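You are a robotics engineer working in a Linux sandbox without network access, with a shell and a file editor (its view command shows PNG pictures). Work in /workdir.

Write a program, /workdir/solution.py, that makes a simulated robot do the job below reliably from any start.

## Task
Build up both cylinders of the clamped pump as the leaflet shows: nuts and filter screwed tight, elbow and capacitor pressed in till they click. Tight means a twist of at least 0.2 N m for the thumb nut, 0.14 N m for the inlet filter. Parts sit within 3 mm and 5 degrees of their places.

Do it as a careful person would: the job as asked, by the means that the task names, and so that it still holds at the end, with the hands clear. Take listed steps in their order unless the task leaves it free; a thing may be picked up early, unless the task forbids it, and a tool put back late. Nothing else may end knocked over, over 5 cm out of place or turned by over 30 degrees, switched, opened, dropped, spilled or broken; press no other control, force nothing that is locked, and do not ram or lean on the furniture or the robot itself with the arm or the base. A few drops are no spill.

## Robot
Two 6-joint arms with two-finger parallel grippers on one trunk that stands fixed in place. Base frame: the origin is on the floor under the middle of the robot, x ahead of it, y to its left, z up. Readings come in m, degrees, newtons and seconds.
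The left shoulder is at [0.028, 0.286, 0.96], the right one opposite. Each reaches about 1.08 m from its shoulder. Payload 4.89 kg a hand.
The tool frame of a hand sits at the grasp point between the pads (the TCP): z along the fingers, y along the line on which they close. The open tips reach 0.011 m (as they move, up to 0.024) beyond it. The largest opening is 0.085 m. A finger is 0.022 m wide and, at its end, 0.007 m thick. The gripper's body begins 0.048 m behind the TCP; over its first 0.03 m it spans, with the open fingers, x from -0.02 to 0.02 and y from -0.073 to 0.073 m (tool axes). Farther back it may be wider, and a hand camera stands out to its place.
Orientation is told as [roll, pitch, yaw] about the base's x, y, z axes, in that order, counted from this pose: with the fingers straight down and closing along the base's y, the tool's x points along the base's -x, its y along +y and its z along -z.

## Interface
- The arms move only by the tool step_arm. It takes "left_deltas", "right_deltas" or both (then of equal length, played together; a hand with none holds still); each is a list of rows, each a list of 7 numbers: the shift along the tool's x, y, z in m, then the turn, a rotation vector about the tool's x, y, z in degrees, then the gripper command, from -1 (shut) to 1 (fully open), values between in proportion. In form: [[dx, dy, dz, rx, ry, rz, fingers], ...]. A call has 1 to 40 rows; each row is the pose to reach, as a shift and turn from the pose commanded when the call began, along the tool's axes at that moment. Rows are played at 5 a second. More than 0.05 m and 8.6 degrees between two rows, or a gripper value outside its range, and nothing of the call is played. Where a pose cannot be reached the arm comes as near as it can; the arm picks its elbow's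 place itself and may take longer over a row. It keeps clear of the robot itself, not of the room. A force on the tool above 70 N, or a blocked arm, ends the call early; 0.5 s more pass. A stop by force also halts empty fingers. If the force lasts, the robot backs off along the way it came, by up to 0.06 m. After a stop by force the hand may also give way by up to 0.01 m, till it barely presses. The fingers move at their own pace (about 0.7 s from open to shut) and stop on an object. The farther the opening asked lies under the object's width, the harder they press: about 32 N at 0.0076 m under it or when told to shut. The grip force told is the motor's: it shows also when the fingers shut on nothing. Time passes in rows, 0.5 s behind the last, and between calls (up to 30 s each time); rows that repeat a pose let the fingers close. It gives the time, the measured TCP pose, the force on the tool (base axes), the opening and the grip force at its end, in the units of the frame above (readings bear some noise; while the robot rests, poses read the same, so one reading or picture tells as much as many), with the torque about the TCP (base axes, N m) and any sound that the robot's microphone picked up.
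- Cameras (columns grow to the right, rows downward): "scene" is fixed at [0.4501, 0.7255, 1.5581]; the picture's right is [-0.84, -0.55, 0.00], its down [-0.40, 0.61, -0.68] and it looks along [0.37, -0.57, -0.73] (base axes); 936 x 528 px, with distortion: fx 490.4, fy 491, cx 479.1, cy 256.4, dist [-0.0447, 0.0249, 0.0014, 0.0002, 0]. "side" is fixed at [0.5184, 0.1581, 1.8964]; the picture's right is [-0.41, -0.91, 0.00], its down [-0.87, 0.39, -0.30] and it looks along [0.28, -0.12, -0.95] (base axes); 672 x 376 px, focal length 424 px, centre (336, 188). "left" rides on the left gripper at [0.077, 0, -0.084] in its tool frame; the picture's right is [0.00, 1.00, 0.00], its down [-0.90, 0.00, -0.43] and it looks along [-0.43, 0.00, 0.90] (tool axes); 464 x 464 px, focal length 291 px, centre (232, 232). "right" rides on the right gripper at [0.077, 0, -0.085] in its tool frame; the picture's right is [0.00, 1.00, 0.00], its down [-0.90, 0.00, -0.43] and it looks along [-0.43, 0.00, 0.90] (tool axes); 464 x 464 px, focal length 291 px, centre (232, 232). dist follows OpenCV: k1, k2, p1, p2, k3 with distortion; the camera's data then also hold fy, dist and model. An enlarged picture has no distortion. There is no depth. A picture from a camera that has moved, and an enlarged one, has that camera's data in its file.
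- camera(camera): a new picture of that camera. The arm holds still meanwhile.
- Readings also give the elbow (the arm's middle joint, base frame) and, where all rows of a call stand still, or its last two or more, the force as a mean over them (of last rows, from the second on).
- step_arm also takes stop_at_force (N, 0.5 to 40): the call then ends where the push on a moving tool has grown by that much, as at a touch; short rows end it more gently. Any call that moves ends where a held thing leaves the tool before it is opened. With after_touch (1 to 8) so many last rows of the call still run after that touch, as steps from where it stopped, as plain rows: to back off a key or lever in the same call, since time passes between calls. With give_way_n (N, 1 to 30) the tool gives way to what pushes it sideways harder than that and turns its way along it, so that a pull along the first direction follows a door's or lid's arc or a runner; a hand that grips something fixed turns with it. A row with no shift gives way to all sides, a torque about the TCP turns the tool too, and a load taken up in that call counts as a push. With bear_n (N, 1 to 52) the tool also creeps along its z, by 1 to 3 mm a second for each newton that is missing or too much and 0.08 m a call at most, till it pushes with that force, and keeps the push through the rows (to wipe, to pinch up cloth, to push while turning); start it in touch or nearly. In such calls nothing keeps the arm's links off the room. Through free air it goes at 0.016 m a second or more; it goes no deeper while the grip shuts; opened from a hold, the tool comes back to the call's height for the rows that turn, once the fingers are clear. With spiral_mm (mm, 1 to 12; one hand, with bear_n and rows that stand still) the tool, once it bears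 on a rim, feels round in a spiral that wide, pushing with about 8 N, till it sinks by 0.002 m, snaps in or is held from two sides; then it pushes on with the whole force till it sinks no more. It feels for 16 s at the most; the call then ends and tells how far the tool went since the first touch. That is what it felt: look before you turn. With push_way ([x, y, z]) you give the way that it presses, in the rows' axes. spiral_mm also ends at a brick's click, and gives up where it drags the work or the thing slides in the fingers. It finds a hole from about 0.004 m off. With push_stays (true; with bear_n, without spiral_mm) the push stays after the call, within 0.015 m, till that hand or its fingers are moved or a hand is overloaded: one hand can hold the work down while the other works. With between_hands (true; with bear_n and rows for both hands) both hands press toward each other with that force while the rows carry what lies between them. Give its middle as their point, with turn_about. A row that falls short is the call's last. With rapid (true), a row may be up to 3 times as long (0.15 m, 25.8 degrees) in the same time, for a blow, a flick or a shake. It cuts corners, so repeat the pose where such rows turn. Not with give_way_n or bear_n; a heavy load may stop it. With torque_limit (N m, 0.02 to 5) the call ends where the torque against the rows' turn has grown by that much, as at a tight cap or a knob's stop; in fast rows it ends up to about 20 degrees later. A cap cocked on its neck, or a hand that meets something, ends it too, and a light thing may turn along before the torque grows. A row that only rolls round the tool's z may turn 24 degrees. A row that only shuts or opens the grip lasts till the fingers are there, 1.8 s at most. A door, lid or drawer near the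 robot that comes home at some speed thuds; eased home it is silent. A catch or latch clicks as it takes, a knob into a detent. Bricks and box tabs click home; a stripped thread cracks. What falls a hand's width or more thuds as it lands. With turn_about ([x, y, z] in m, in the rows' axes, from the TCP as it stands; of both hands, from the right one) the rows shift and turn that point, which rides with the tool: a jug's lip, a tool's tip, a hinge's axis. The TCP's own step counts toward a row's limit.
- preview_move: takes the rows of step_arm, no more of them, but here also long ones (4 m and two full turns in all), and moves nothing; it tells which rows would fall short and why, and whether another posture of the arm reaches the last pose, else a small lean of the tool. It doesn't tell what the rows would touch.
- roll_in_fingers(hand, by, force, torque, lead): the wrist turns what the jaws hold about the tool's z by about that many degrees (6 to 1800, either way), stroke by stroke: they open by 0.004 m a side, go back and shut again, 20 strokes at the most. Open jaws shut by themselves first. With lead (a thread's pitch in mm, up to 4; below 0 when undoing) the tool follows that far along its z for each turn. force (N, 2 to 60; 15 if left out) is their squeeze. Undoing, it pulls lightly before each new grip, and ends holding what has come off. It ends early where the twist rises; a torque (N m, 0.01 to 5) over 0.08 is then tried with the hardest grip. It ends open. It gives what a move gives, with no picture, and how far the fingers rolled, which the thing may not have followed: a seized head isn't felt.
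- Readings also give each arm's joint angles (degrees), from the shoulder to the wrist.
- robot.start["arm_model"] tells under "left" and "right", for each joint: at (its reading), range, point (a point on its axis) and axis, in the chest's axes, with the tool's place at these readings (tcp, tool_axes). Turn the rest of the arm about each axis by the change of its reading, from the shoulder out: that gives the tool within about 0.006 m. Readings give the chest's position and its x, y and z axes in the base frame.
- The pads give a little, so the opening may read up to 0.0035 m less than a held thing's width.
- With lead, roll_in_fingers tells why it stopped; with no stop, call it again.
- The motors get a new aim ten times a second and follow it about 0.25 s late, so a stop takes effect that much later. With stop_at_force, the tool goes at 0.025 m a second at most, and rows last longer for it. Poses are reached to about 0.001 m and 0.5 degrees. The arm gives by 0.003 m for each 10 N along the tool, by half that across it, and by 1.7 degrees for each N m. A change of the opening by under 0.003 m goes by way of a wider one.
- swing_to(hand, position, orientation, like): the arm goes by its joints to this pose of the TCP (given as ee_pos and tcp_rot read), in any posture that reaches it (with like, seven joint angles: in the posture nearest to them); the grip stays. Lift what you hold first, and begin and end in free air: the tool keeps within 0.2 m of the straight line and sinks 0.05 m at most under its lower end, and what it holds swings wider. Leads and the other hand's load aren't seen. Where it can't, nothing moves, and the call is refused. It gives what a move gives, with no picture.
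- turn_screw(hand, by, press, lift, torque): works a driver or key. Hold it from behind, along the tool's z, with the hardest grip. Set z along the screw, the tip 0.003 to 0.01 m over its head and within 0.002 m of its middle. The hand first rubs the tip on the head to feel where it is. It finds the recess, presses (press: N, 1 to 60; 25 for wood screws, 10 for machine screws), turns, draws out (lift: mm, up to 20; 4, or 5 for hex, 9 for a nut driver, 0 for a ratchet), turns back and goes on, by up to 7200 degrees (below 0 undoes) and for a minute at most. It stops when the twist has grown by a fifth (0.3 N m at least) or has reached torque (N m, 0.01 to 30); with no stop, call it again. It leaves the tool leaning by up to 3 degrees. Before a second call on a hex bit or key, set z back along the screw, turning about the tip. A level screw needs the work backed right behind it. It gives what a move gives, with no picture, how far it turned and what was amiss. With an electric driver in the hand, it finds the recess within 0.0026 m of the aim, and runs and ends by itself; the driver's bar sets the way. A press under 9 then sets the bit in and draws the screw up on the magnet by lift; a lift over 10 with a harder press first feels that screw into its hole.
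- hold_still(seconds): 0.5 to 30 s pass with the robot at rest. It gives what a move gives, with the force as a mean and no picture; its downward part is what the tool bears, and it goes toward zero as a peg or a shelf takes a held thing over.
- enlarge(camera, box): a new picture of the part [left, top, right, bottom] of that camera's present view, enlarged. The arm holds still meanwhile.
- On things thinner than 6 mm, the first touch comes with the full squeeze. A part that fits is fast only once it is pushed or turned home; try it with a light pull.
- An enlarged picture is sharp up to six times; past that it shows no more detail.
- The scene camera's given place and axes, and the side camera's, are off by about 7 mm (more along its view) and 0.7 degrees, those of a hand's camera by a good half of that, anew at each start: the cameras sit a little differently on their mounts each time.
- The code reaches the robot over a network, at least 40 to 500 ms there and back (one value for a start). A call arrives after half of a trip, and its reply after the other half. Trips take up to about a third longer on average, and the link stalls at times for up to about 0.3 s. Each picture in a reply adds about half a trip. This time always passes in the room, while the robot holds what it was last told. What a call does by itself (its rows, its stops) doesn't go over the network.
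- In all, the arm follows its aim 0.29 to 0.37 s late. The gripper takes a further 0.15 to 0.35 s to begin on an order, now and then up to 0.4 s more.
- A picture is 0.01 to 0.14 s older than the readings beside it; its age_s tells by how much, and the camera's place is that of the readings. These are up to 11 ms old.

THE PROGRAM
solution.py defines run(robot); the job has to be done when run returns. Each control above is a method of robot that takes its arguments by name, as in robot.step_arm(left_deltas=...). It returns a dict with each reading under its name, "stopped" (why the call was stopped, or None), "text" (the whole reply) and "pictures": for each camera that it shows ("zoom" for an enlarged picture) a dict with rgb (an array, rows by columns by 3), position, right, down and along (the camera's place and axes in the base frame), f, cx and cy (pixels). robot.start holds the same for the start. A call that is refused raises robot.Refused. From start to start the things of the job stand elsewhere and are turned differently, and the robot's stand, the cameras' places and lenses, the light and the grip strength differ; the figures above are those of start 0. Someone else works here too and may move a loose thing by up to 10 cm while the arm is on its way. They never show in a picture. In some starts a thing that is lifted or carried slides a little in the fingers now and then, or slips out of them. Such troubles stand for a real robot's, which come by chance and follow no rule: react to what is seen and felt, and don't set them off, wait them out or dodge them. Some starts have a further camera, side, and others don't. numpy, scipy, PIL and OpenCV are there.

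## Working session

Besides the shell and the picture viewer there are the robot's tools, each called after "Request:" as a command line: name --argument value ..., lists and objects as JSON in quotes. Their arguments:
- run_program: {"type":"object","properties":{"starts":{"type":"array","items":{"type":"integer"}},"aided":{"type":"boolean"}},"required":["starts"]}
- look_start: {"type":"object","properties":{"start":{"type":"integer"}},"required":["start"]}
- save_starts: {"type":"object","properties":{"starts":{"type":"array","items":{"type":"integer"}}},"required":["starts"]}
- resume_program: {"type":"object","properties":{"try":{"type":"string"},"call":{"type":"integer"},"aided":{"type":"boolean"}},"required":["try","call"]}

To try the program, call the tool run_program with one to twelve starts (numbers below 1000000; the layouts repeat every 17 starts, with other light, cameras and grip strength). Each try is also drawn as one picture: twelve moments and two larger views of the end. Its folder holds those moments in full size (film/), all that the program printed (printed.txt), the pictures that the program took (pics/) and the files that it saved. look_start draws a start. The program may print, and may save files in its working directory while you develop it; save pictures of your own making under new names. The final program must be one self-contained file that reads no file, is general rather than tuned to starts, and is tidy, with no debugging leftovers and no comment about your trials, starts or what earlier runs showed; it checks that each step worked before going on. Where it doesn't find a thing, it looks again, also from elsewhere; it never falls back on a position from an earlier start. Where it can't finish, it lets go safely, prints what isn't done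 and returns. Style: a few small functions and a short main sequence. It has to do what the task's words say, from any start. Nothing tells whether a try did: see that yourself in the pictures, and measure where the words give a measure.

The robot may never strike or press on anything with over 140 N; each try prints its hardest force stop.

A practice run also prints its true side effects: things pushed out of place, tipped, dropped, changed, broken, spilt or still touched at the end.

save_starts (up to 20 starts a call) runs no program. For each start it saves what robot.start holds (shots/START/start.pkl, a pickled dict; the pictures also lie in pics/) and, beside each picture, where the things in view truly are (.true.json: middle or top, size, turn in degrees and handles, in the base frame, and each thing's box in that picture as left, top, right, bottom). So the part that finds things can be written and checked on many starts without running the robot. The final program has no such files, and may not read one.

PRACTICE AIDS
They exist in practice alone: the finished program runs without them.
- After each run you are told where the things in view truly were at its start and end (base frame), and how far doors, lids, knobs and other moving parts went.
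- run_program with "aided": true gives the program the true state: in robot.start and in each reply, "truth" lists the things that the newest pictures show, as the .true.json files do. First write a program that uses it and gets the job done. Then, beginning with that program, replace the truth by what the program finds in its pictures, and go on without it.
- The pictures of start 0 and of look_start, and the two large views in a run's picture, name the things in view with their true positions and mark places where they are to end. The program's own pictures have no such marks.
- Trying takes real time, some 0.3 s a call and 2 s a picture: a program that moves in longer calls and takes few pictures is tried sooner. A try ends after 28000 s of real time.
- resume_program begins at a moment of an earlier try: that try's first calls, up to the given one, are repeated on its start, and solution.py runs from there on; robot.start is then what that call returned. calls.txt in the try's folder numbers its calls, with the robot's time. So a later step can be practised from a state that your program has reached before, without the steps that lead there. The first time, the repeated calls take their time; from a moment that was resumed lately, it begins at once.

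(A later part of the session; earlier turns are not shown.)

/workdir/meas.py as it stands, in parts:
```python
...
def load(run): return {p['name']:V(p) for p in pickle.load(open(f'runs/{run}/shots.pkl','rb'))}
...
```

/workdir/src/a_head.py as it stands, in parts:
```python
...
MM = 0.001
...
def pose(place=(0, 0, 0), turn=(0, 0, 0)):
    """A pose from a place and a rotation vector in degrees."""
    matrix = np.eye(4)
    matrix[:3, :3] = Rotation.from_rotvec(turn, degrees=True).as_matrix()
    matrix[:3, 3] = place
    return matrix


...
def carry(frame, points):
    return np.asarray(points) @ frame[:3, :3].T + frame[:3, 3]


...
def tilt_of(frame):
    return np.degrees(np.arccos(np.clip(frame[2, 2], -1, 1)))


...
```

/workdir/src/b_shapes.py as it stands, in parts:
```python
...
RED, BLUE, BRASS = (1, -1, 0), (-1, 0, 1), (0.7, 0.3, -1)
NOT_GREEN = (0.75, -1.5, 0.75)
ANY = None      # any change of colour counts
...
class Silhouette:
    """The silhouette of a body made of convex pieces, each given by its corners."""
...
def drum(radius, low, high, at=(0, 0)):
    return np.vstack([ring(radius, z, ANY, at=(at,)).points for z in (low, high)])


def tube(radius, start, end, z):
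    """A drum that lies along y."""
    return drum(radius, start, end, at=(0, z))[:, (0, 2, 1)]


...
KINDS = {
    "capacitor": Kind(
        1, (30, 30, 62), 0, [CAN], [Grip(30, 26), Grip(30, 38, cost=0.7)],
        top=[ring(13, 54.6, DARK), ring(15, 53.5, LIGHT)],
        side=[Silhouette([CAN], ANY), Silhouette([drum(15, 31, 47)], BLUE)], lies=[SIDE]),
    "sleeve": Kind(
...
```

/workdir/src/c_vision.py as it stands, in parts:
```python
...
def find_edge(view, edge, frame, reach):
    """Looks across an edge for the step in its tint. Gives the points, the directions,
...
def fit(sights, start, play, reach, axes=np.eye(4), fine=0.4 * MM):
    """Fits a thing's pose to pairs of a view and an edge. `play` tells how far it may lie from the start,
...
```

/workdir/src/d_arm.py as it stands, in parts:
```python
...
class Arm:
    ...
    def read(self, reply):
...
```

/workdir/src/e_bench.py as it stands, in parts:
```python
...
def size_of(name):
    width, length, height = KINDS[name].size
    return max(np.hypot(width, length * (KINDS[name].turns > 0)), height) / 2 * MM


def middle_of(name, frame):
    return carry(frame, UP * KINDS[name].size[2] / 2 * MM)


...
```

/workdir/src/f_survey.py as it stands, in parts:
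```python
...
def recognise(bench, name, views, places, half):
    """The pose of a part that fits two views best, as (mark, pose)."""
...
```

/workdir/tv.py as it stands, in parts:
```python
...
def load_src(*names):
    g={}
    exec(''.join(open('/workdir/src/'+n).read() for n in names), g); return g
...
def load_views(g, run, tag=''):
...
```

```bash
cd /workdir && ls runs/ && ls runs/025_start1/views | grep pipe && cat t33.py && cat vs.py && cat sub.py && cat nt.sh tr.sh lg.py
```

```text
002_start0
003_start0
004_start0
005_start0
006_start0
007_start0
007_start20
008_start0
008_start1
008_start2
008_start3
008_start4
008_start5
009_start10
009_start4
009_start6
009_start7
009_start8
009_start9
010_start11
010_start12
010_start13
010_start14
010_start15
010_start16
011_start0
011_start8
012_start0
013_start0
013_start8
014_start0
015_start0
016_start0
017_start0
017_start1001
017_start1015
017_start5
017_start8
017_start9
018_start1
018_start2
018_start3
018_start4
018_start6
018_start7
019_start7
020_start7
021_start0
021_start10
021_start1001
021_start1015
021_start12
021_start8
022_start1001
023_start1001
024_start1001
025_start1
025_start2
025_start3
025_start4
021_doubt_pipe.pkl
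123_spot_pipe.pkl
124_near_pipe.pkl
125_hand_pipe.pkl
126_hand_pipe.pkl
127_blocked_pipe.pkl
129_done_pipe.pkl
130_examine_pipe.pkl
131_examine_pipe.pkl
132_track_pipe.pkl
133_examine_pipe.pkl
134_examine_pipe.pkl
135_examine_pipe.pkl
136_examine_pipe.pkl
137_track_pipe.pkl
138_spot_pipe.pkl
139_near_pipe.pkl
141_done_pipe.pkl
142_examine_pipe.pkl
143_examine_pipe.pkl
144_track_pipe.pkl
145_examine_pipe.pkl
146_examine_pipe.pkl
147_examine_pipe.pkl
148_examine_pipe.pkl
149_track_pipe.pkl
150_examine_pipe.pkl
151_examine_pipe.pkl
152_spot_pipe.pkl
153_near_pipe.pkl
155_done_pipe.pkl
156_spot_pipe.pkl
158_done_pipe.pkl
159_spot_pipe.pkl
161_done_pipe.pkl
162_spot_pipe.pkl
164_done_pipe.pkl
165_spot_pipe.pkl
167_done_pipe.pkl
168_spot_pipe.pkl
169_near_pipe.pkl
171_done_pipe.pkl
172_examine_pipe.pkl
173_examine_pipe.pkl
174_track_pipe.pkl
175_examine_pipe.pkl
176_examine_pipe.pkl
177_examine_pipe.pkl
178_examine_pipe.pkl
179_track_pipe.pkl
180_examine_pipe.pkl
181_examine_pipe.pkl
182_track_pipe.pkl
183_examine_pipe.pkl
184_examine_pipe.pkl
185_track_pipe.pkl
186_examine_pipe.pkl
187_examine_pipe.pkl
188_track_pipe.pkl
from tv import *
import glob
g=load_src('a_head.py','b_shapes.py','c_vision.py','d_arm.py','e_bench.py','f_survey.py','g_plan.py','h_hands.py')
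g['note']=g['keep']=g['near_truth']=lambda *a,**k:None
globals().update({k:v for k,v in g.items() if not k.startswith('__')})
np.set_printoptions(suppress=True,linewidth=200,precision=2)
class B:
    top=0.72
    def known(s): return []
K=KINDS['elbow']
def model(w=15.2,z=30.5,c0=20.4,c1=22.6,cz=23,cr=7,sw=15.2,sr=3.8,lo=9.4,hi=30.6,foot=0.3):
    col=Silhouette([tube(cr,c0,c1,cz)],BLUE)
    K.top=[oblong(w,w,1,z,BRASS),col]; K.side=[Silhouette([slab(sw,sw,2.1,lo,hi),drum(sr,foot,lo)],BRASS),col]
tops=[];hands=[];lies=[]
for r in sorted(glob.glob('runs/01[378]_*')+glob.glob('runs/021_*')):
    r=r.split('/')[-1]
    for v in load_views(g,r,'elbow'):
        t=v.info['tag'].split()[0]
        if t in('spot','near') and v.info.get('found'): tops.append((v,v.info['found'][0][1]))
        if t=='hand' and not(r=='021_start1015' and '041' in v.file): hands.append((v,v.info['frame'],v.info['tool']))
for run,a,b in (('021_start1015',43,44),('021_start1015',46,47),('021_start1015',48,49),('021_start12',37,38),('021_start12',40,41),('018_start4',53,54),('018_start7',52,53)):
    vs=[load_views(g,run,'%03d_'%n)[0] for n in (a,b)]
    eye=vs[0].camera; mid=middle_of('elbow',vs[0].info['frame']) if 'frame' in vs[0].info else vs[0].cast(carry(eye,np.r_[((231.5-vs[0].middle)/vs[0].focal),1.0]),0.72)
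    m,f=recognise(B(),'elbow',vs,[np.r_[mid[:2],0.72]],size_of('elbow')+(0.035 if '021' in run else 0.1))
    print(run,a,m,f[:3,3],tilt_of(f)); lies.append((vs,f))
def st():
    a=np.array([fit(sights_of('elbow',f,v),f,(0.01,0.01,0.3*MM,.01,.01,10),2*MM)[1] for v,f in tops])
    b=np.array([fit(sights_of('elbow',f,v),f,(2*MM,0.4*MM,0.8*MM,.3,1,.3),3*MM,axes=t)[1] for v,f,t in hands])
    return a,b
def sl(): return np.array([fit(sights_of('elbow',f,*vs),f,ON_BENCH,2*MM)[1] for vs,f in lies])
a,b=st(); print(a.T,b.T,sl().T,sep='\n')
from tv import *
# usage: vs.py cols scale run:num,num ...
g=load_src('a_head.py','b_shapes.py','c_vision.py')
ims=[]
for a in sys.argv[3:]:
    run,nums=a.split(':')
    for n in nums.split(','):
        raw=n.endswith('x'); n=n.rstrip('x')
        import glob
        f=glob.glob(f'runs/{run}/views/{int(n):03d}_*')[0].split('/')[-1][:-4]
        v=[v for v in load_views(g,run,f) ][0]
        found=[(m,fr) for m,fr in v.info.get('found',[]) if fr is not None]
        im=draw(g,v,[] if raw else [('',g['edges_of'](v.info['name'],fr,v),fr) for m,fr in found])
        if im.shape[0]!=464: im=cv2.resize(im[:,200:728],(464,464))
        cv2.putText(im,run[-7:]+' '+f+''.join(' %.2f'%m for m,_ in found),(3,14),0,0.5,(255,255,0),1,cv2.LINE_AA)
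        ims.append(im)
tile(ims,int(sys.argv[1]),'/workdir/tmp/v.png',float(sys.argv[2]))
def sub(path, old, new):
    path='/workdir/src/'+path if '/' not in path else path
    s=open(path).read(); assert s.count(old)==1,(path,s.count(old),old); open(path,'w').write(s.replace(old,new))
#!/bin/bash
# compact notes of a run: nt.sh RUN [tail]
grep "^#" runs/$1/log.txt | grep -v "^# view" | sed 's/np.float64//g; s/, / /g; s/^# //' | cut -c1-170 | tail -n ${2:-1000}
#!/bin/bash
# the attempts of a run that met trouble, and the ones right after: tr.sh RUN
./nt.sh $1 | awk '/^PLAN/{if(bad||after)printf "%s",buf; after=bad; bad=0; buf=""} /TROUBLE|^examine|GAVE/{bad=1} !/^at|^guess|^turns/{sub(/ \(\(0\.[0-4][0-9]*\) .*/,""); buf=buf substr($0,1,125) "\n"} END{if(bad||after)printf "%s",buf}'
import sys,re
# usage: lg.py run [from-pattern] [n] : compact log
L=open(f'/workdir/runs/{sys.argv[1]}/log.txt').read().split('\n')
pat=sys.argv[2] if len(sys.argv)>2 else 'PLAN'; n=int(sys.argv[3]) if len(sys.argv)>3 else 60
skip=int(sys.argv[4]) if len(sys.argv)>4 else 0
idx=[i for i,l in enumerate(L) if re.search(pat,l)][skip]
out=[]
for l in L[idx:]:
    if l.startswith('[') and 'enlarge' in l or l.startswith('# view'): continue
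    l=re.sub(r" \| joint angles: \[[^\]]*\]| \| \w* ?joints allow a turn about the tool's z of: \[[^\]]*\]|ee_pos: |tcp_rot: |wrist_|finger_|grasp_|np.float64|'|_deltas|step_arm ","",l)
    l=re.sub(r"(\d\.\d{4})\d+",r"\1",l)
    if l.startswith('    '): out[-1]+=' => '+l.strip()
    else: out.append(l)
print('\n'.join(out[:n]))
```

```bash
cd /workdir && ls runs/*/views/ | grep -i pipe | sed 's/^[0-9]*_//' | sort | uniq -c; grep -n "^#" runs/025_start1/log.txt | sed -n '/PLAN pipe/,$p' | cut -c1-220 | head -120
```

```text
      1 blocked_pipe.pkl
     13 done_pipe.pkl
      1 doubt_pipe.pkl
      3 drop0_pipe.pkl
      3 drop1_pipe.pkl
     26 examine_pipe.pkl
     15 hand_pipe.pkl
      3 held_pipe.pkl
      7 near_pipe.pkl
     16 spot_pipe.pkl
      9 track_pipe.pkl
1369:# PLAN pipe left 0.9 seat lean 12 12 [0.647, 0.201, 0.72] tilt 0 0 2109.7
1373:# find pipe (np.float64(0.55), [1.1, 0.3, 0.1], np.float64(0.1))
1374:# view 123 spot pipe
1378:# view 124 near pipe
1379:# near [0.88]
1393:# view 125 hand pipe
1394:# in hand pipe 0.5916 [-0.1, 0.7, 0.1, 0.1, -0.0, -0.1] TRUE [-2, 0, 0] t8
1398:# view 126 hand pipe
1399:# in hand pipe 0.5834 [0.0, 0.1, 0.0, -0.3, -0.0, 0.1] TRUE [1, -1, 0] t7
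1400:# at [2.4, -1.5, 66.1, -0.0, 0.2, -0.4] [0.4, -0.2, 0.3] []
1417:# at [-0.2, -0.5, 13.5, -0.1, -0.0, -0.1] [0.2, -0.7, -0.3] []
1420:# at [0.8, -0.6, 10.2, -0.2, -0.0, -0.1] [-1.3, 0.3, 1.5] []
1423:# at [-1.2, 0.7, 8.8, 0.2, -0.0, 0.5] [-1.11, 0.69, 7.41] []
1425:# view 127 blocked pipe
1426:# TROUBLE the pipe did not go down
1429:# view 128 trouble
1447:# view 129 done pipe
1448:# done [0.0] [0.0, 0.0, 0.0, 0.0, 0.0, 0.0] TRUE [36, 91, -13] t94
1452:# view 130 examine pipe
1456:# view 131 examine pipe
1457:# examine pipe 0.2459 [0.631, 0.0962, 0.72] tilt 0.0 low -0.0 TRUE [0, 1, -13] t94
1461:# view 132 track pipe
1462:# guess pipe 0.6945 [0.626, 0.0719, 0.7462] tilt 94.0
1466:# view 133 examine pipe
1470:# view 134 examine pipe
1471:# examine pipe 0.7179 [0.629, 0.0775, 0.7282] tilt 93.9999 low -0.0 TRUE [0, 0, 0] t94
1472:# guess pipe 0.4743 [0.6202, 0.0979, 0.738] tilt 0.0
1473:# guess pipe 0.4106 [0.6348, 0.1383, 0.7462] tilt 94.0
1477:# view 135 examine pipe
1481:# view 136 examine pipe
1482:# examine pipe 0.7015 [0.6282, 0.0774, 0.7282] tilt 93.9999 low 0.0 TRUE [0, 0, 0] t94
1486:# view 137 track pipe
1487:# guess pipe 0.7243 [0.6211, 0.0739, 0.7462] tilt 94.0
1488:# guess pipe 0.5023 [0.6197, 0.1003, 0.738] tilt 0.0
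1489:# guess pipe 0.4115 [0.6344, 0.1405, 0.7462] tilt 94.0
1490:# PLAN pipe left 8.3 seat lean 25 70 [0.629, 0.078, 0.728] tilt 94 0 2339.3
1494:# find pipe (np.float64(0.58), [0.3, -0.8, 0.0], np.float64(0.0)) (np.float64(0.24), [-38.6, 4.2, -0.0], np.float64(0.0))
1495:# view 138 spot pipe
1501:# view 139 near pipe
1502:# near [0.75]
1509:# TROUBLE the pipe did not come up with the hand
1512:# view 140 trouble
1524:# view 141 done pipe
1525:# done [0.0] [0.2, 0.0, 0.0, 0.0, 0.0, -0.0] TRUE [-1, -29, -13] t94
1529:# view 142 examine pipe
1533:# view 143 examine pipe
1534:# examine pipe 0.6985 [0.6294, 0.0722, 0.7282] tilt 93.9999 low 0.0 TRUE [0, 0, 0] t94
1538:# view 144 track pipe
1539:# guess pipe 0.6829 [0.6288, 0.0726, 0.7462] tilt 94.0
1543:# view 145 examine pipe
1547:# view 146 examine pipe
1548:# examine pipe 0.7039 [0.6291, 0.0722, 0.7282] tilt 93.9999 low -0.0 TRUE [0, 0, 0] t94
1549:# guess pipe 0.6373 [0.6288, 0.0725, 0.7282] tilt 94.0
1550:# guess pipe 0.4382 [0.7087, 0.1757, 0.738] tilt 0.0
1554:# view 147 examine pipe
1558:# view 148 examine pipe
1559:# examine pipe 0.2825 [0.7215, 0.1808, 0.72] tilt 0.0 low -0.0 TRUE [-89, -89, -13] t94
1563:# view 149 track pipe
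1564:# guess pipe 0.6294 [0.6262, 0.0715, 0.7282] tilt 94.0
1565:# guess pipe 0.5807 [0.6262, 0.0759, 0.7462] tilt 94.0
1566:# guess pipe 0.4793 [0.6311, 0.1098, 0.738] tilt 0.0
1570:# view 150 examine pipe
1574:# view 151 examine pipe
1575:# examine pipe 0.7088 [0.6291, 0.0724, 0.7282] tilt 93.9999 low 0.0 TRUE [0, 0, 0] t94
1576:# PLAN pipe left 8.9 seat lean 37 61 [0.629, 0.072, 0.728] tilt 94 0 2525.2
1580:# find pipe (np.float64(0.56), [1.3, -1.0, -0.0], np.float64(0.0)) (np.float64(0.24), [38.2, -5.8, -0.0], np.float64(0.0))
1581:# view 152 spot pipe
1585:# view 153 near pipe
1586:# near [0.76]
1589:# TROUBLE the hand met something on its way to the pipe
1592:# view 154 trouble
1598:# view 155 done pipe
1599:# done [0.58] [-0.0, 1.1, 0.7, -0.0, -0.0, -0.0] TRUE [-1, 1, 0] t94
1600:# PLAN pipe right 9.0 seat lean 25 70 [0.63, 0.071, 0.728] tilt 94 0 86.0
1608:# find pipe (np.float64(0.4), [-1.0, 2.0, 0.0], np.float64(-0.0)) (np.float64(0.18), [46.4, -6.2, -0.0], np.float64(0.1))
1609:# view 156 spot pipe
1610:# TROUBLE the pipe is not where it was
1613:# view 157 trouble
1619:# view 158 done pipe
1620:# done [0.52] [-0.0, 1.2, 1.2, -0.2, 0.0, -0.0] TRUE [-1, 1, 0] t94
1621:# PLAN pipe right 8.7 seat lean 25 70 [0.63, 0.071, 0.728] tilt 94 0 2605.8
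1625:# find pipe (np.float64(0.42), [-0.7, 0.6, 0.0], np.float64(-0.1)) (np.float64(0.18), [-38.2, 5.3, -0.0], np.float64(-0.0))
1626:# view 159 spot pipe
1627:# TROUBLE the pipe is not where it was
1630:# view 160 trouble
1636:# view 161 done pipe
1637:# done [0.56] [-0.0, 1.0, 0.6, -0.5, 0.0, -0.0] TRUE [-1, 1, 0] t94
1638:# PLAN pipe right 8.7 seat lean 25 70 [0.63, 0.071, 0.728] tilt 94 0 2623.4
1642:# find pipe (np.float64(0.39), [-1.4, 2.5, 0.0], np.float64(-0.0)) (np.float64(0.22), [40.7, -4.7, -0.0], np.float64(0.0))
1643:# view 162 spot pipe
1644:# TROUBLE the pipe is not where it was
1647:# view 163 trouble
1653:# view 164 done pipe
1654:# done [0.56] [-0.0, 0.8, 0.9, -0.2, 0.0, -0.0] TRUE [-1, 1, 0] t94
1655:# PLAN pipe right 8.7 seat lean 25 70 [0.63, 0.071, 0.728] tilt 94 0 2641.0
1659:# find pipe (np.float64(0.44), [-0.8, 0.2, -0.0], np.float64(-0.1)) (np.float64(0.23), [40.9, -5.1, -0.0], np.float64(0.0))
1660:# view 165 spot pipe
1661:# TROUBLE the pipe is not where it was
1664:# view 166 trouble
1670:# view 167 done pipe
1671:# done [0.6] [-0.0, 1.0, 0.8, -0.2, 0.0, -0.0] TRUE [-1, 1, 0] t94
1672:# PLAN pipe right 8.7 seat lean 25 70 [0.63, 0.071, 0.728] tilt 94 0 2658.7
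1675:# not arrived [0.0055, -0.0003, 0.0, 0.0004, -0.0766, -0.1919]
1679:# find pipe (np.float64(0.54), [-0.7, 0.7, -0.0], np.float64(-0.0)) (np.float64(0.22), [40.4, -4.8, -0.0], np.float64(0.0))
1680:# view 168 spot pipe
1686:# view 169 near pipe
1687:# near [0.59]
1692:# TROUBLE the fingers have no hold on the pipe
1695:# view 170 trouble
1703:# view 171 done pipe
1704:# done [0.42] [0.3, -1.2, -2.8, -2.2, 0.0, -0.2] TRUE [0, -4, 0] t94
1710:# view 172 examine pipe
1714:# view 173 examine pipe
1715:# examine pipe 0.5573 [0.6308, 0.0681, 0.7282] tilt 93.9999 low -0.0 TRUE [0, 0, 0] t94
1719:# view 174 track pipe
1720:# guess pipe 0.5623 [0.6297, 0.0677, 0.7282] tilt 94.0
1723:# not arrived [-0.0029, 0.0034, 0.0024, 0.0636, -0.0208, 0.1187]
1727:# view 175 examine pipe
1730:# not arrived [-0.0001, -0.0036, -0.0044, -0.0059, -0.021, 0.016]
1734:# view 176 examine pipe
```

```bash
cd /workdir && cat tv.py && python vs.py 3 1.3 025_start1:123x,125x,133x,134x,138x,139x
```

```text
import numpy as np, cv2, pickle, sys, time, importlib.util
def load_src(*names):
    g={}
    exec(''.join(open('/workdir/src/'+n).read() for n in names), g); return g
def draw(g, view, items, scale=1):
    im=cv2.resize(view.rgb,None,fx=scale,fy=scale,interpolation=cv2.INTER_CUBIC)
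    for label,edges,frame in items:
        for e in edges:
            pts,_=g['outline'](view,e,frame)
            for u in (view.pixels(pts)+0.5)*scale-0.5: cv2.circle(im,(int(u[0]*16),int(u[1]*16)),14,(255,0,255),-1,cv2.LINE_AA,4)
        u=view.pixels(frame[:3,3])*scale
        if label: cv2.putText(im,label,(int(np.clip(u[0]-60,0,im.shape[1]-200)),int(np.clip(u[1]-20,12,im.shape[0]-5))),0,0.45,(255,255,0),1,cv2.LINE_AA)
    return im
def tile(ims,cols,out,scale=1):
    ims=list(ims)
    while len(ims)%cols: ims.append(ims[0]*0)
    ims=[cv2.resize(i,(464,464)) if i.shape[:2]!=(464,464) else i for i in ims]
    im=np.vstack([np.hstack(ims[i:i+cols]) for i in range(0,len(ims),cols)])[...,::-1]
    if scale!=1: im=cv2.resize(im,None,fx=scale,fy=scale,interpolation=cv2.INTER_AREA)
    cv2.imwrite(out,im)
def load_views(g, run, tag=''):
    import glob
    out=[]
    for f in sorted(glob.glob(f'/workdir/runs/{run}/views/*{tag}*.pkl')):
        d=pickle.load(open(f,'rb'))
        rgb=cv2.imdecode(d['png'],1)
        v=g['View'](dict(rgb=rgb,f=d['f'],cx=d['middle'][0]+0.5,cy=d['middle'][1]+0.5),d['camera'])
        v.info=d; v.file=f
        out.append(v)
    return out
RUNS={0:'008_start0',1:'008_start1',2:'008_start2',3:'008_start3',5:'008_start5',4:'009_start4',**{k:f'009_start{k}' for k in (6,7,8,9,10)},**{k:f'010_start{k}' for k in range(11,17)}}
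```

View /workdir/tmp/v.png

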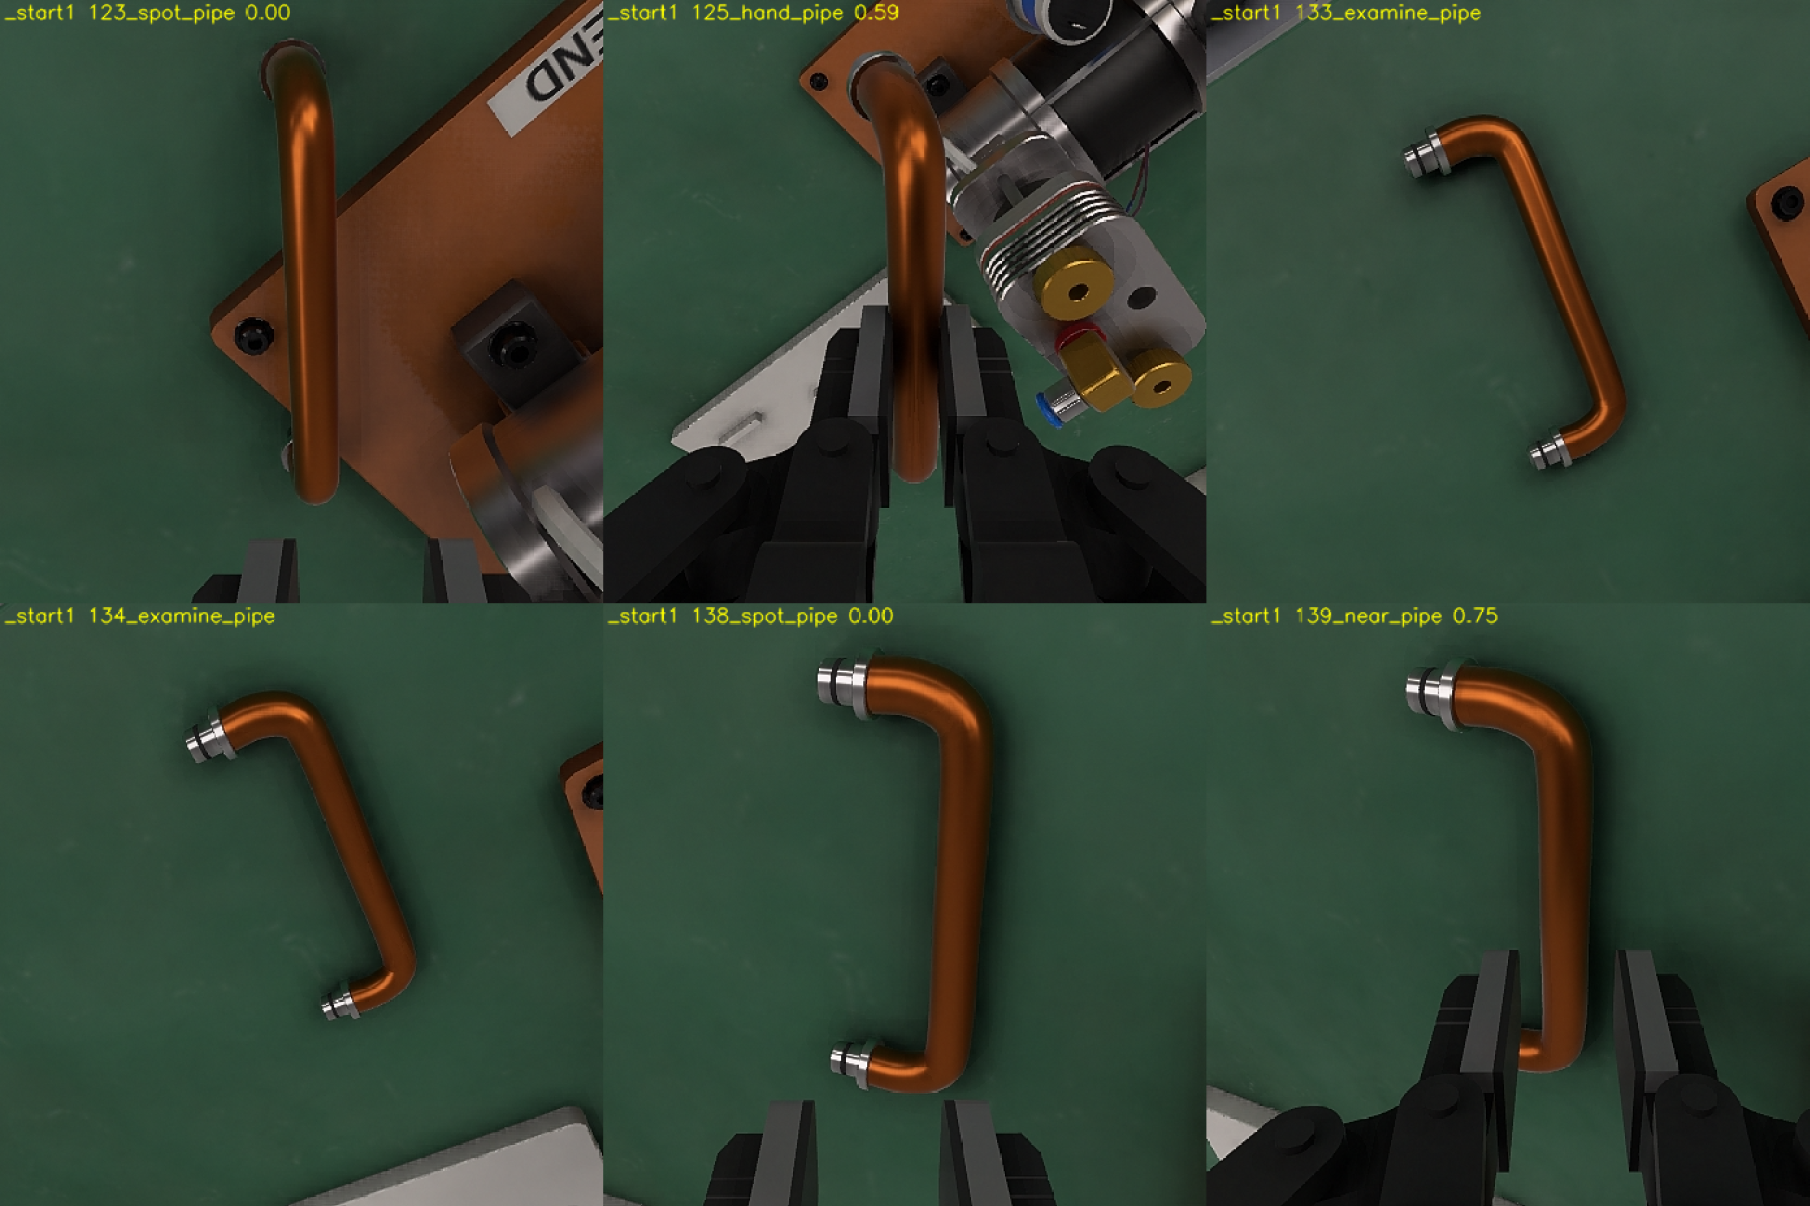

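```bash
cd /workdir && cat > t35.py <<'EOF'
from tv import *
import glob
g=load_src('a_head.py','b_shapes.py','c_vision.py','d_arm.py','e_bench.py','f_survey.py','g_plan.py','h_hands.py')
g['note']=g['keep']=g['near_truth']=lambda *a,**k:None
globals().update({k:v for k,v in g.items() if not k.startswith('__')})
np.set_printoptions(suppress=True,linewidth=200,precision=2)
class B:
    top=0.72
    def known(s): return []
K=KINDS['pipe']
def pieces(r=5.75,bar=34.25,bend=14,leg=51.5,c0=10,c1=14,cr=7.3,sr=5,n=3):
    hoops=[carry(pose(np.array([0,leg-bend,bar-bend])*MM,(-a,0,0)),tube(r,0,0,bend)) for a in np.linspace(0,90,n+1)]
    end=[np.vstack(p) for p in zip(hoops,hoops[1:])]+[drum(r,c1,bar-bend,at=(0,leg))]
    feet=[drum(cr,c0,c1,at=(0,leg)),drum(sr,0,c0,at=(0,leg))]
    m=lambda L:L+[p*(1,-1,1) for p in L]
    return [tube(r,bend-leg,leg-bend,bar)]+m(end),m(feet)
lies=[]
run='025_start1'
for nums in ((133,134),(135,136),(142,143),(145,146),(150,151),(172,173),(175,176)):
    vs=[load_views(g,run,'%03d_'%n)[0] for n in nums]
    mid=middle_of('pipe',vs[0].info['frame'])
    m,f=recognise(B(),'pipe',vs,[np.r_[mid[:2],0.72]],size_of('pipe')+0.035)
    print(nums,m,f[:3,3],tilt_of(f)); lies.append((vs,f))
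for n in (138,152,156,159,162,165,168):
    v=load_views(g,run,'%03d_'%n)[0]; lies.append(([v],v.info['frame']))
tops=[];hands=[]
for r in sorted(glob.glob('runs/01[378]_*')+glob.glob('runs/02*')):
    r=r.split('/')[-1]
    for v in load_views(g,r,'pipe'):
        t=v.info['tag'].split()[0]
        if t in('spot',) and v.info.get('found') and tilt_of(v.info['frame'])<5: tops.append((v,v.info['found'][0][1]))
        if t=='hand' and 'tool' in v.info: hands.append((v,v.info['frame'],v.info['tool']))
pickle.dump(([([v.file for v in vs],f) for vs,f in lies],[(v.file,f) for v,f in tops],[(v.file,f,t) for v,f,t in hands]),open('tmp/pipe.pkl','wb'))
print(len(lies),len(tops),len(hands))
def resid(vs,f,edges):
    f,seen=fit([(v,e) for v in vs for e in edges],f,(0.01,0.01,1e-5,.01,.01,10),3*MM)
    return f,seen
import matplotlib; matplotlib.use('Agg'); import matplotlib.pyplot as plt
fig,ax=plt.subplots(2,1,figsize=(16,12))
cu,ft=pieces()
for vs,f in lies[:9]:
    f,seen=resid(vs,f,[Silhouette(cu,RED)])
    for v in vs:
        for e,a in ((Silhouette(cu,RED),ax[0]),(Silhouette(cu+ft,ANY),ax[1])):
            p,ac,sh,cl=find_edge(v,e,f,2*MM)
            q=carry(np.linalg.inv(f),p+ac*sh[:,None])/MM; p=carry(np.linalg.inv(f),p)/MM
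            a.plot(p[:,1],p[:,2],'k.',ms=2); a.plot(q[cl>0.5,1],q[cl>0.5,2],'r.',ms=3)
for a in ax: a.set_aspect(1); a.grid()
plt.tight_layout(); plt.savefig('tmp/v.png',dpi=90)
EOF
OMP_NUM_THREADS=1 python t35.py
```

```text
(133, 134) 0.7010122952681777 [0.63 0.08 0.73] 93.99988610173787
(135, 136) 0.7006852510893289 [0.63 0.08 0.73] 93.99986485530799
(142, 143) 0.6812520831444906 [0.63 0.07 0.73] 93.9998784396834
(145, 146) 0.6971540702840535 [0.63 0.07 0.73] 93.9998888822446
(150, 151) 0.7030056838874126 [0.63 0.07 0.73] 93.99989790293036
(172, 173) 0.5487833762168884 [0.63 0.07 0.73] 93.99998268183022
(175, 176) 0.5328102592512942 [0.63 0.07 0.73] 94.00000219629207
14 9 15Traceback (most recent call last):
  File "/workdir/t35.py", line 38, in <module>
    import matplotlib; matplotlib.use('Agg'); import matplotlib.pyplot as plt
    ^^^^^^^^^^^^^^^^^
ModuleNotFoundError: No module named 'matplotlib'
```

View /workdir/tmp/v.png

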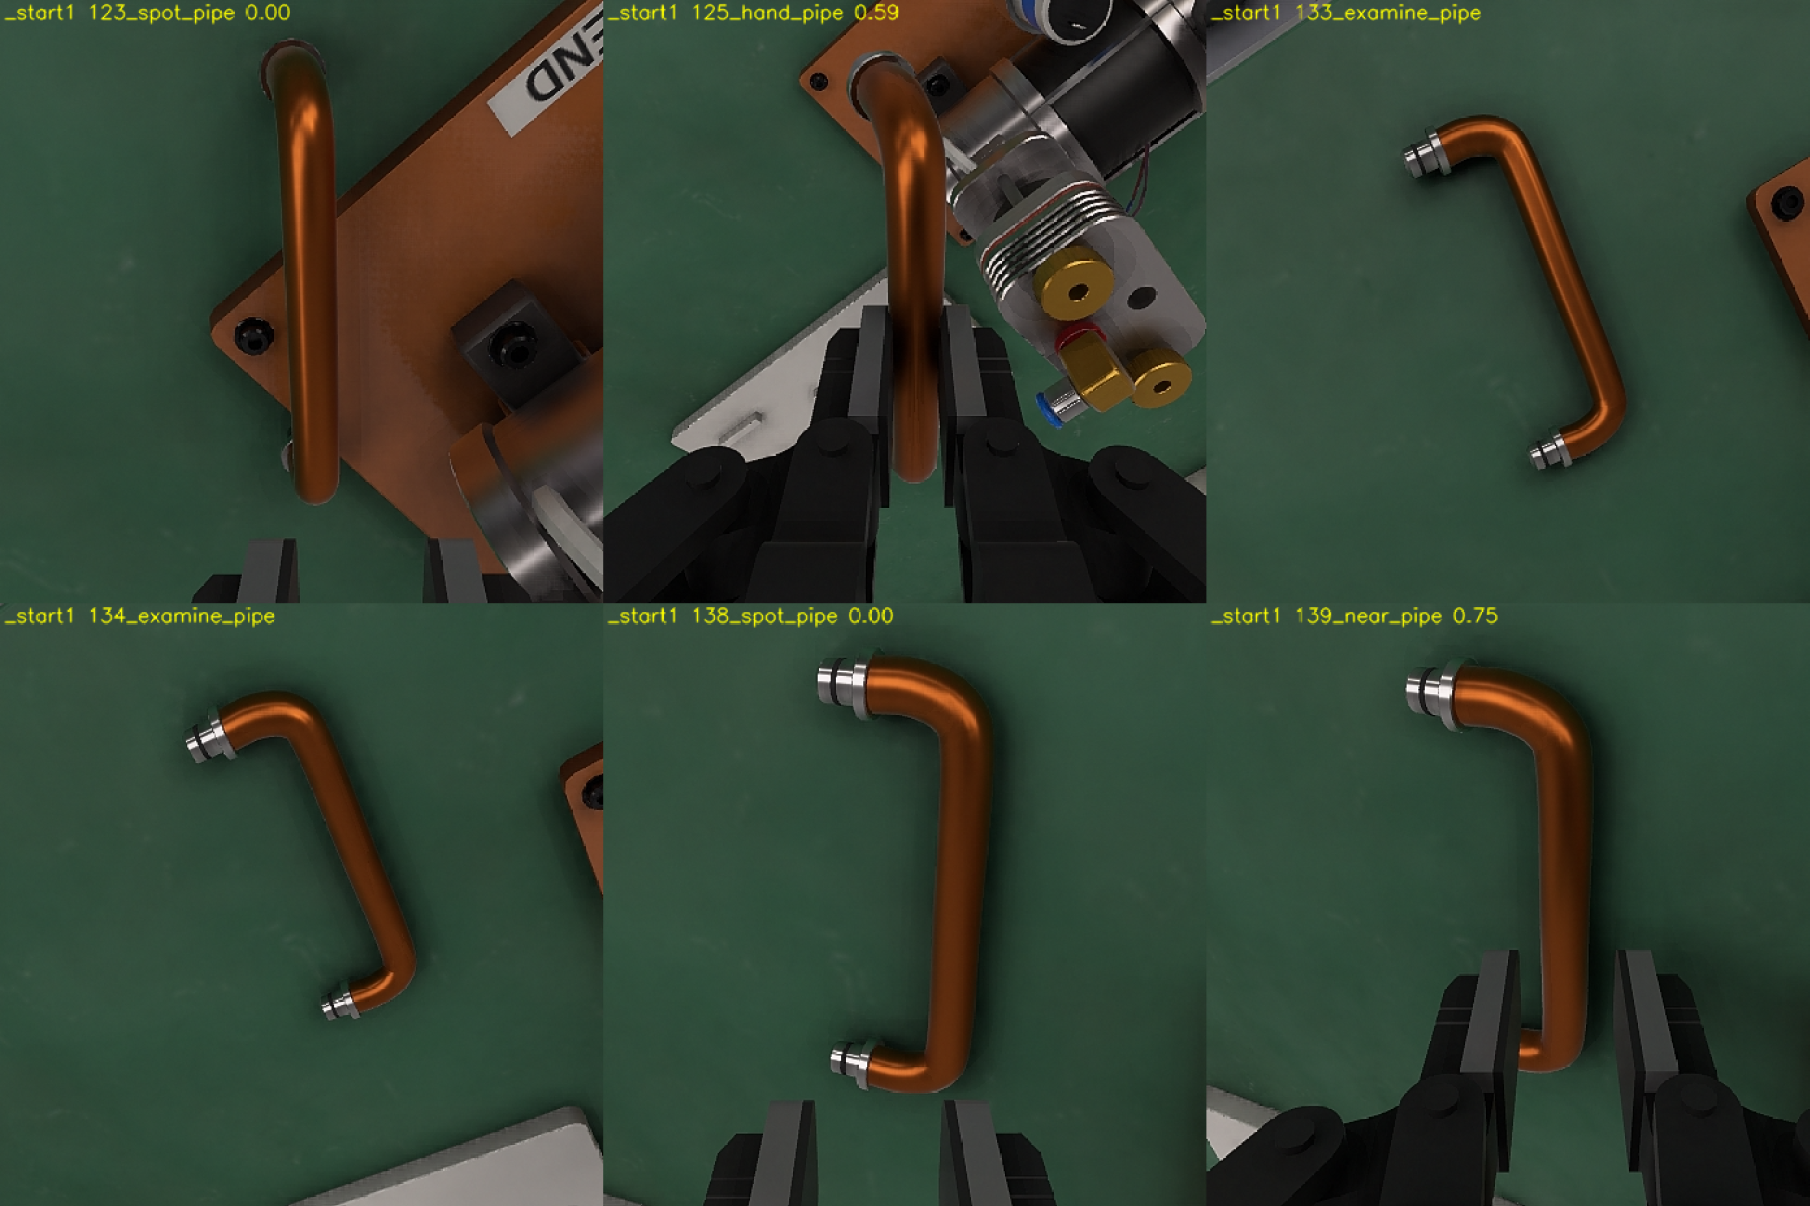

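```bash
cd /workdir && python - <<'EOF'
s=open('t35.py').read()
head=s[:s.index("lies=[]")]
head+='''
def one(f): return load_views(g,f.split('/')[-3],f.split('/')[-1][:-4])[0]
L,T,H=pickle.load(open('tmp/pipe.pkl','rb'))
lies=[([one(x) for x in fs],f) for fs,f in L]; tops=[(one(x),f) for x,f in T]; hands=[(one(x),f,t) for x,f,t in H]
'''
open('pm.py','w').write(head)
EOF
cat > t35.py <<'EOF'
from pm import *
S=12
im=np.full((2*50*S,130*S,3),255,np.uint8)
for k in range(-60,61,5): cv2.line(im,((k+65)*S,0),((k+65)*S,2000),(220,220,220))
for o in (0,50):
  for k in range(0,45,5): cv2.line(im,(0,(o+45-k)*S),(2000,(o+45-k)*S),(220,220,220))
cu,ft=pieces()
for vs,f in lies[:9]:
    f,seen=fit([(v,Silhouette(cu,RED)) for v in vs],f,(0.01,0.01,1e-5,.01,.01,10),3*MM); print(seen)
    for v in vs:
        for e,o in ((Silhouette(cu,RED),0),(Silhouette(cu+ft,ANY),50)):
            p,ac,sh,cl=find_edge(v,e,f,2*MM)
            q=carry(np.linalg.inv(f),p+ac*sh[:,None])/MM; p=carry(np.linalg.inv(f),p)/MM
            for pts,c in ((p,(0,0,0)),(q[cl>0.5],(0,0,255))):
                for x,y,z in pts: cv2.circle(im,(int((y+65)*S),int((o+45-z)*S)),1,c,-1)
cv2.imwrite('tmp/v.png',im)
EOF
OMP_NUM_THREADS=1 python t35.py
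```

```text
[0.82 0.76]
[0.64 0.78]
[0.75 0.73]
[0.79 0.75]
[0.74 0.75]
[0.5  0.62]
[0.65 0.62]
[0.67]
[0.64]
```

View /workdir/tmp/v.png

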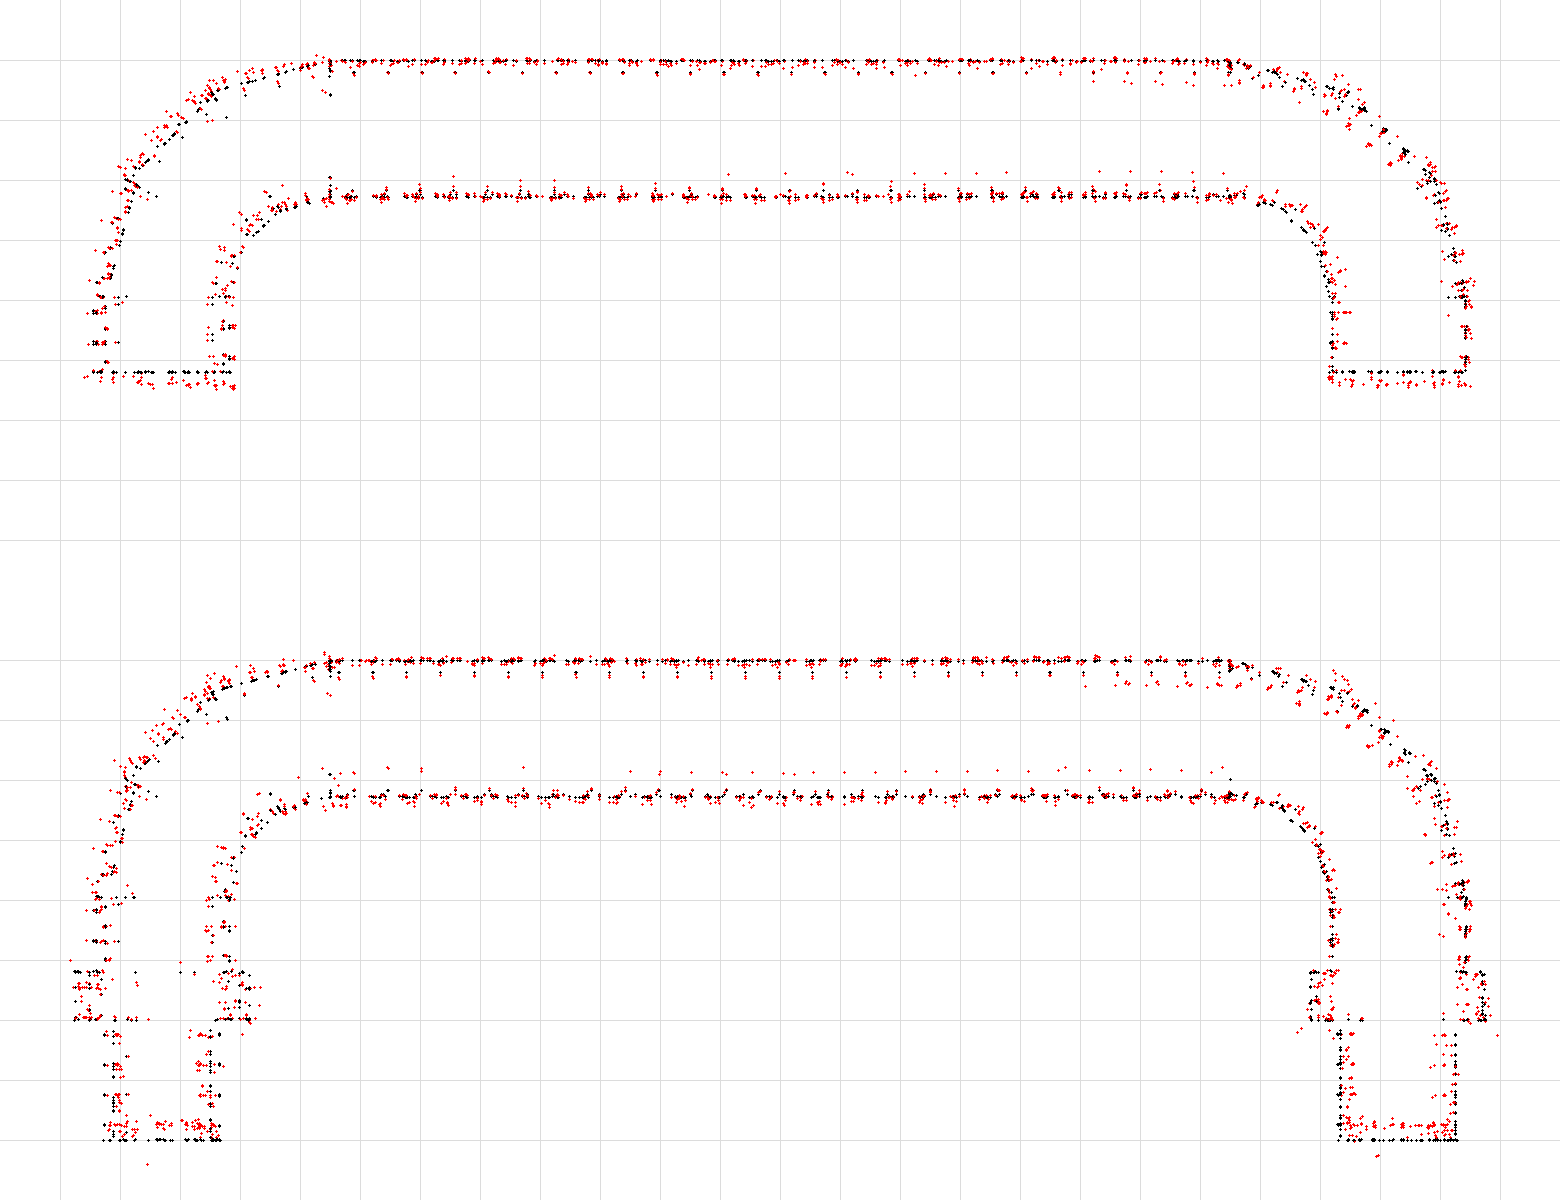

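```bash
cd /workdir && cat > t35.py <<'EOF'
from pm import *
def sc(edges):
    a=[fit([(v,e) for v in vs for e in edges],f,(0.01,0.01,1e-5,.01,.01,10),2*MM)[1].mean() for vs,f in lies[::2]+lies[9::2]]
    b=[fit([(v,e) for e in edges],f,(0.01,0.01,0.3*MM,.01,.01,10),2*MM)[1].mean() for v,f in tops]
    return np.array(a),np.array(b)
def hand(edges): return np.array([fit([(v,e) for e in edges],f,(MM,0.4*MM,0.2*MM,0.3,1,0.3),3*MM,axes=t)[1].mean() for v,f,t in hands])
cu,ft=pieces()
print(*sc([Silhouette(cu+ft,RED)]),hand([Silhouette(cu+ft,RED)]),sep='\n')
P=dict(r=5.7,bar=34.25,bend=13,leg=51.5,c1=13,n=4)
def tot(P):
    a,b=sc([Silhouette(pieces(**P)[0],RED)]); return a.mean()+b.mean(),a,b
best=tot(P); print(best)
for rnd in range(2):
  for k,d in (('r',0.15),('bend',0.7),('leg',0.3),('bar',0.4),('c1',0.5)):
    for s in (1,-1):
        while True:
            Q=dict(P); Q[k]+=s*d/(1+rnd); t=tot(Q)
            if t[0]>best[0]+0.002: P,best=Q,t; print(P,best[0],flush=True)
            else: break
print(P,*best,hand([Silhouette(pieces(**P)[0],RED)]),sep='\n')
for tint in (ANY,NOT_GREEN,(1,-0.8,-0.2),(1,-1.3,0)):
    print(tint,*sc([Silhouette(pieces(**P)[0],tint)]),hand([Silhouette(pieces(**P)[0],tint)]),sep='\n')
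EOF
time OMP_NUM_THREADS=1 python t35.py
```

```text
[0.65 0.63 0.65 0.55 0.59 0.42 0.53 0.46 0.48 0.51]
[0.89 0.82 0.75 0.75 0.72 0.55 0.84 0.74 0.68]
[0.63 0.61 0.58 0.55 0.54 0.58 0.6  0.59 0.58 0.78 0.73 0.54 0.52 0.66 0.56]
(np.float64(1.4291871492040062), array([0.82, 0.9 , 0.92, 0.69, 0.82, 0.69, 0.69, 0.69, 0.64, 0.7 ]), array([0.67, 0.63, 0.67, 0.67, 0.69, 0.58, 0.8 , 0.69, 0.65]))
{'r': 5.7, 'bar': 34.25, 'bend': 12.3, 'leg': 51.5, 'c1': 13, 'n': 4} 1.4758889571381122
{'r': 5.625, 'bar': 34.25, 'bend': 12.3, 'leg': 51.5, 'c1': 13, 'n': 4} 1.4818410237673867
{'r': 5.625, 'bar': 34.05, 'bend': 12.3, 'leg': 51.5, 'c1': 13, 'n': 4} 1.4864173760960457
{'r': 5.625, 'bar': 34.05, 'bend': 12.3, 'leg': 51.5, 'c1': 13, 'n': 4}
1.4864173760960457
[0.78 0.92 0.91 0.78 0.87 0.73 0.73 0.71 0.7  0.79]
[0.7  0.81 0.61 0.69 0.66 0.57 0.85 0.71 0.67]
[0.72 0.67 0.6  0.65 0.6  0.65 0.74 0.68 0.6  0.67 0.77 0.6  0.55 0.65 0.61]
None
[0.77 0.85 0.85 0.82 0.86 0.64 0.65 0.7  0.67 0.68]
[0.75 0.84 0.74 0.77 0.71 0.83 0.86 0.74 0.75]
[0.66 0.72 0.73 0.69 0.68 0.73 0.79 0.68 0.71 0.76 0.72 0.62 0.62 0.71 0.68]
(0.75, -1.5, 0.75)
[0.68 0.84 0.85 0.79 0.77 0.61 0.67 0.61 0.56 0.71]
[0.61 0.76 0.51 0.63 0.56 0.52 0.77 0.48 0.51]
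[0.67 0.6  0.55 0.56 0.54 0.53 0.7  0.42 0.5  0.57 0.68 0.5  0.5  0.52 0.57]
(1, -0.8, -0.2)
[0.82 0.93 0.91 0.75 0.88 0.71 0.73 0.7  0.71 0.77]
[0.71 0.82 0.61 0.67 0.67 0.57 0.85 0.73 0.69]
[0.73 0.67 0.61 0.63 0.62 0.66 0.73 0.69 0.57 0.67 0.75 0.63 0.56 0.64 0.62]
(1, -1.3, 0)
[0.8  0.88 0.89 0.83 0.86 0.72 0.78 0.73 0.69 0.78]
[0.67 0.83 0.66 0.67 0.72 0.77 0.84 0.74 0.71]
[0.7  0.73 0.61 0.69 0.61 0.68 0.76 0.62 0.63 0.75 0.84 0.68 0.65 0.68 0.72]
real	1m37.754s
user	1m33.044s
sys	0m0.712s
```

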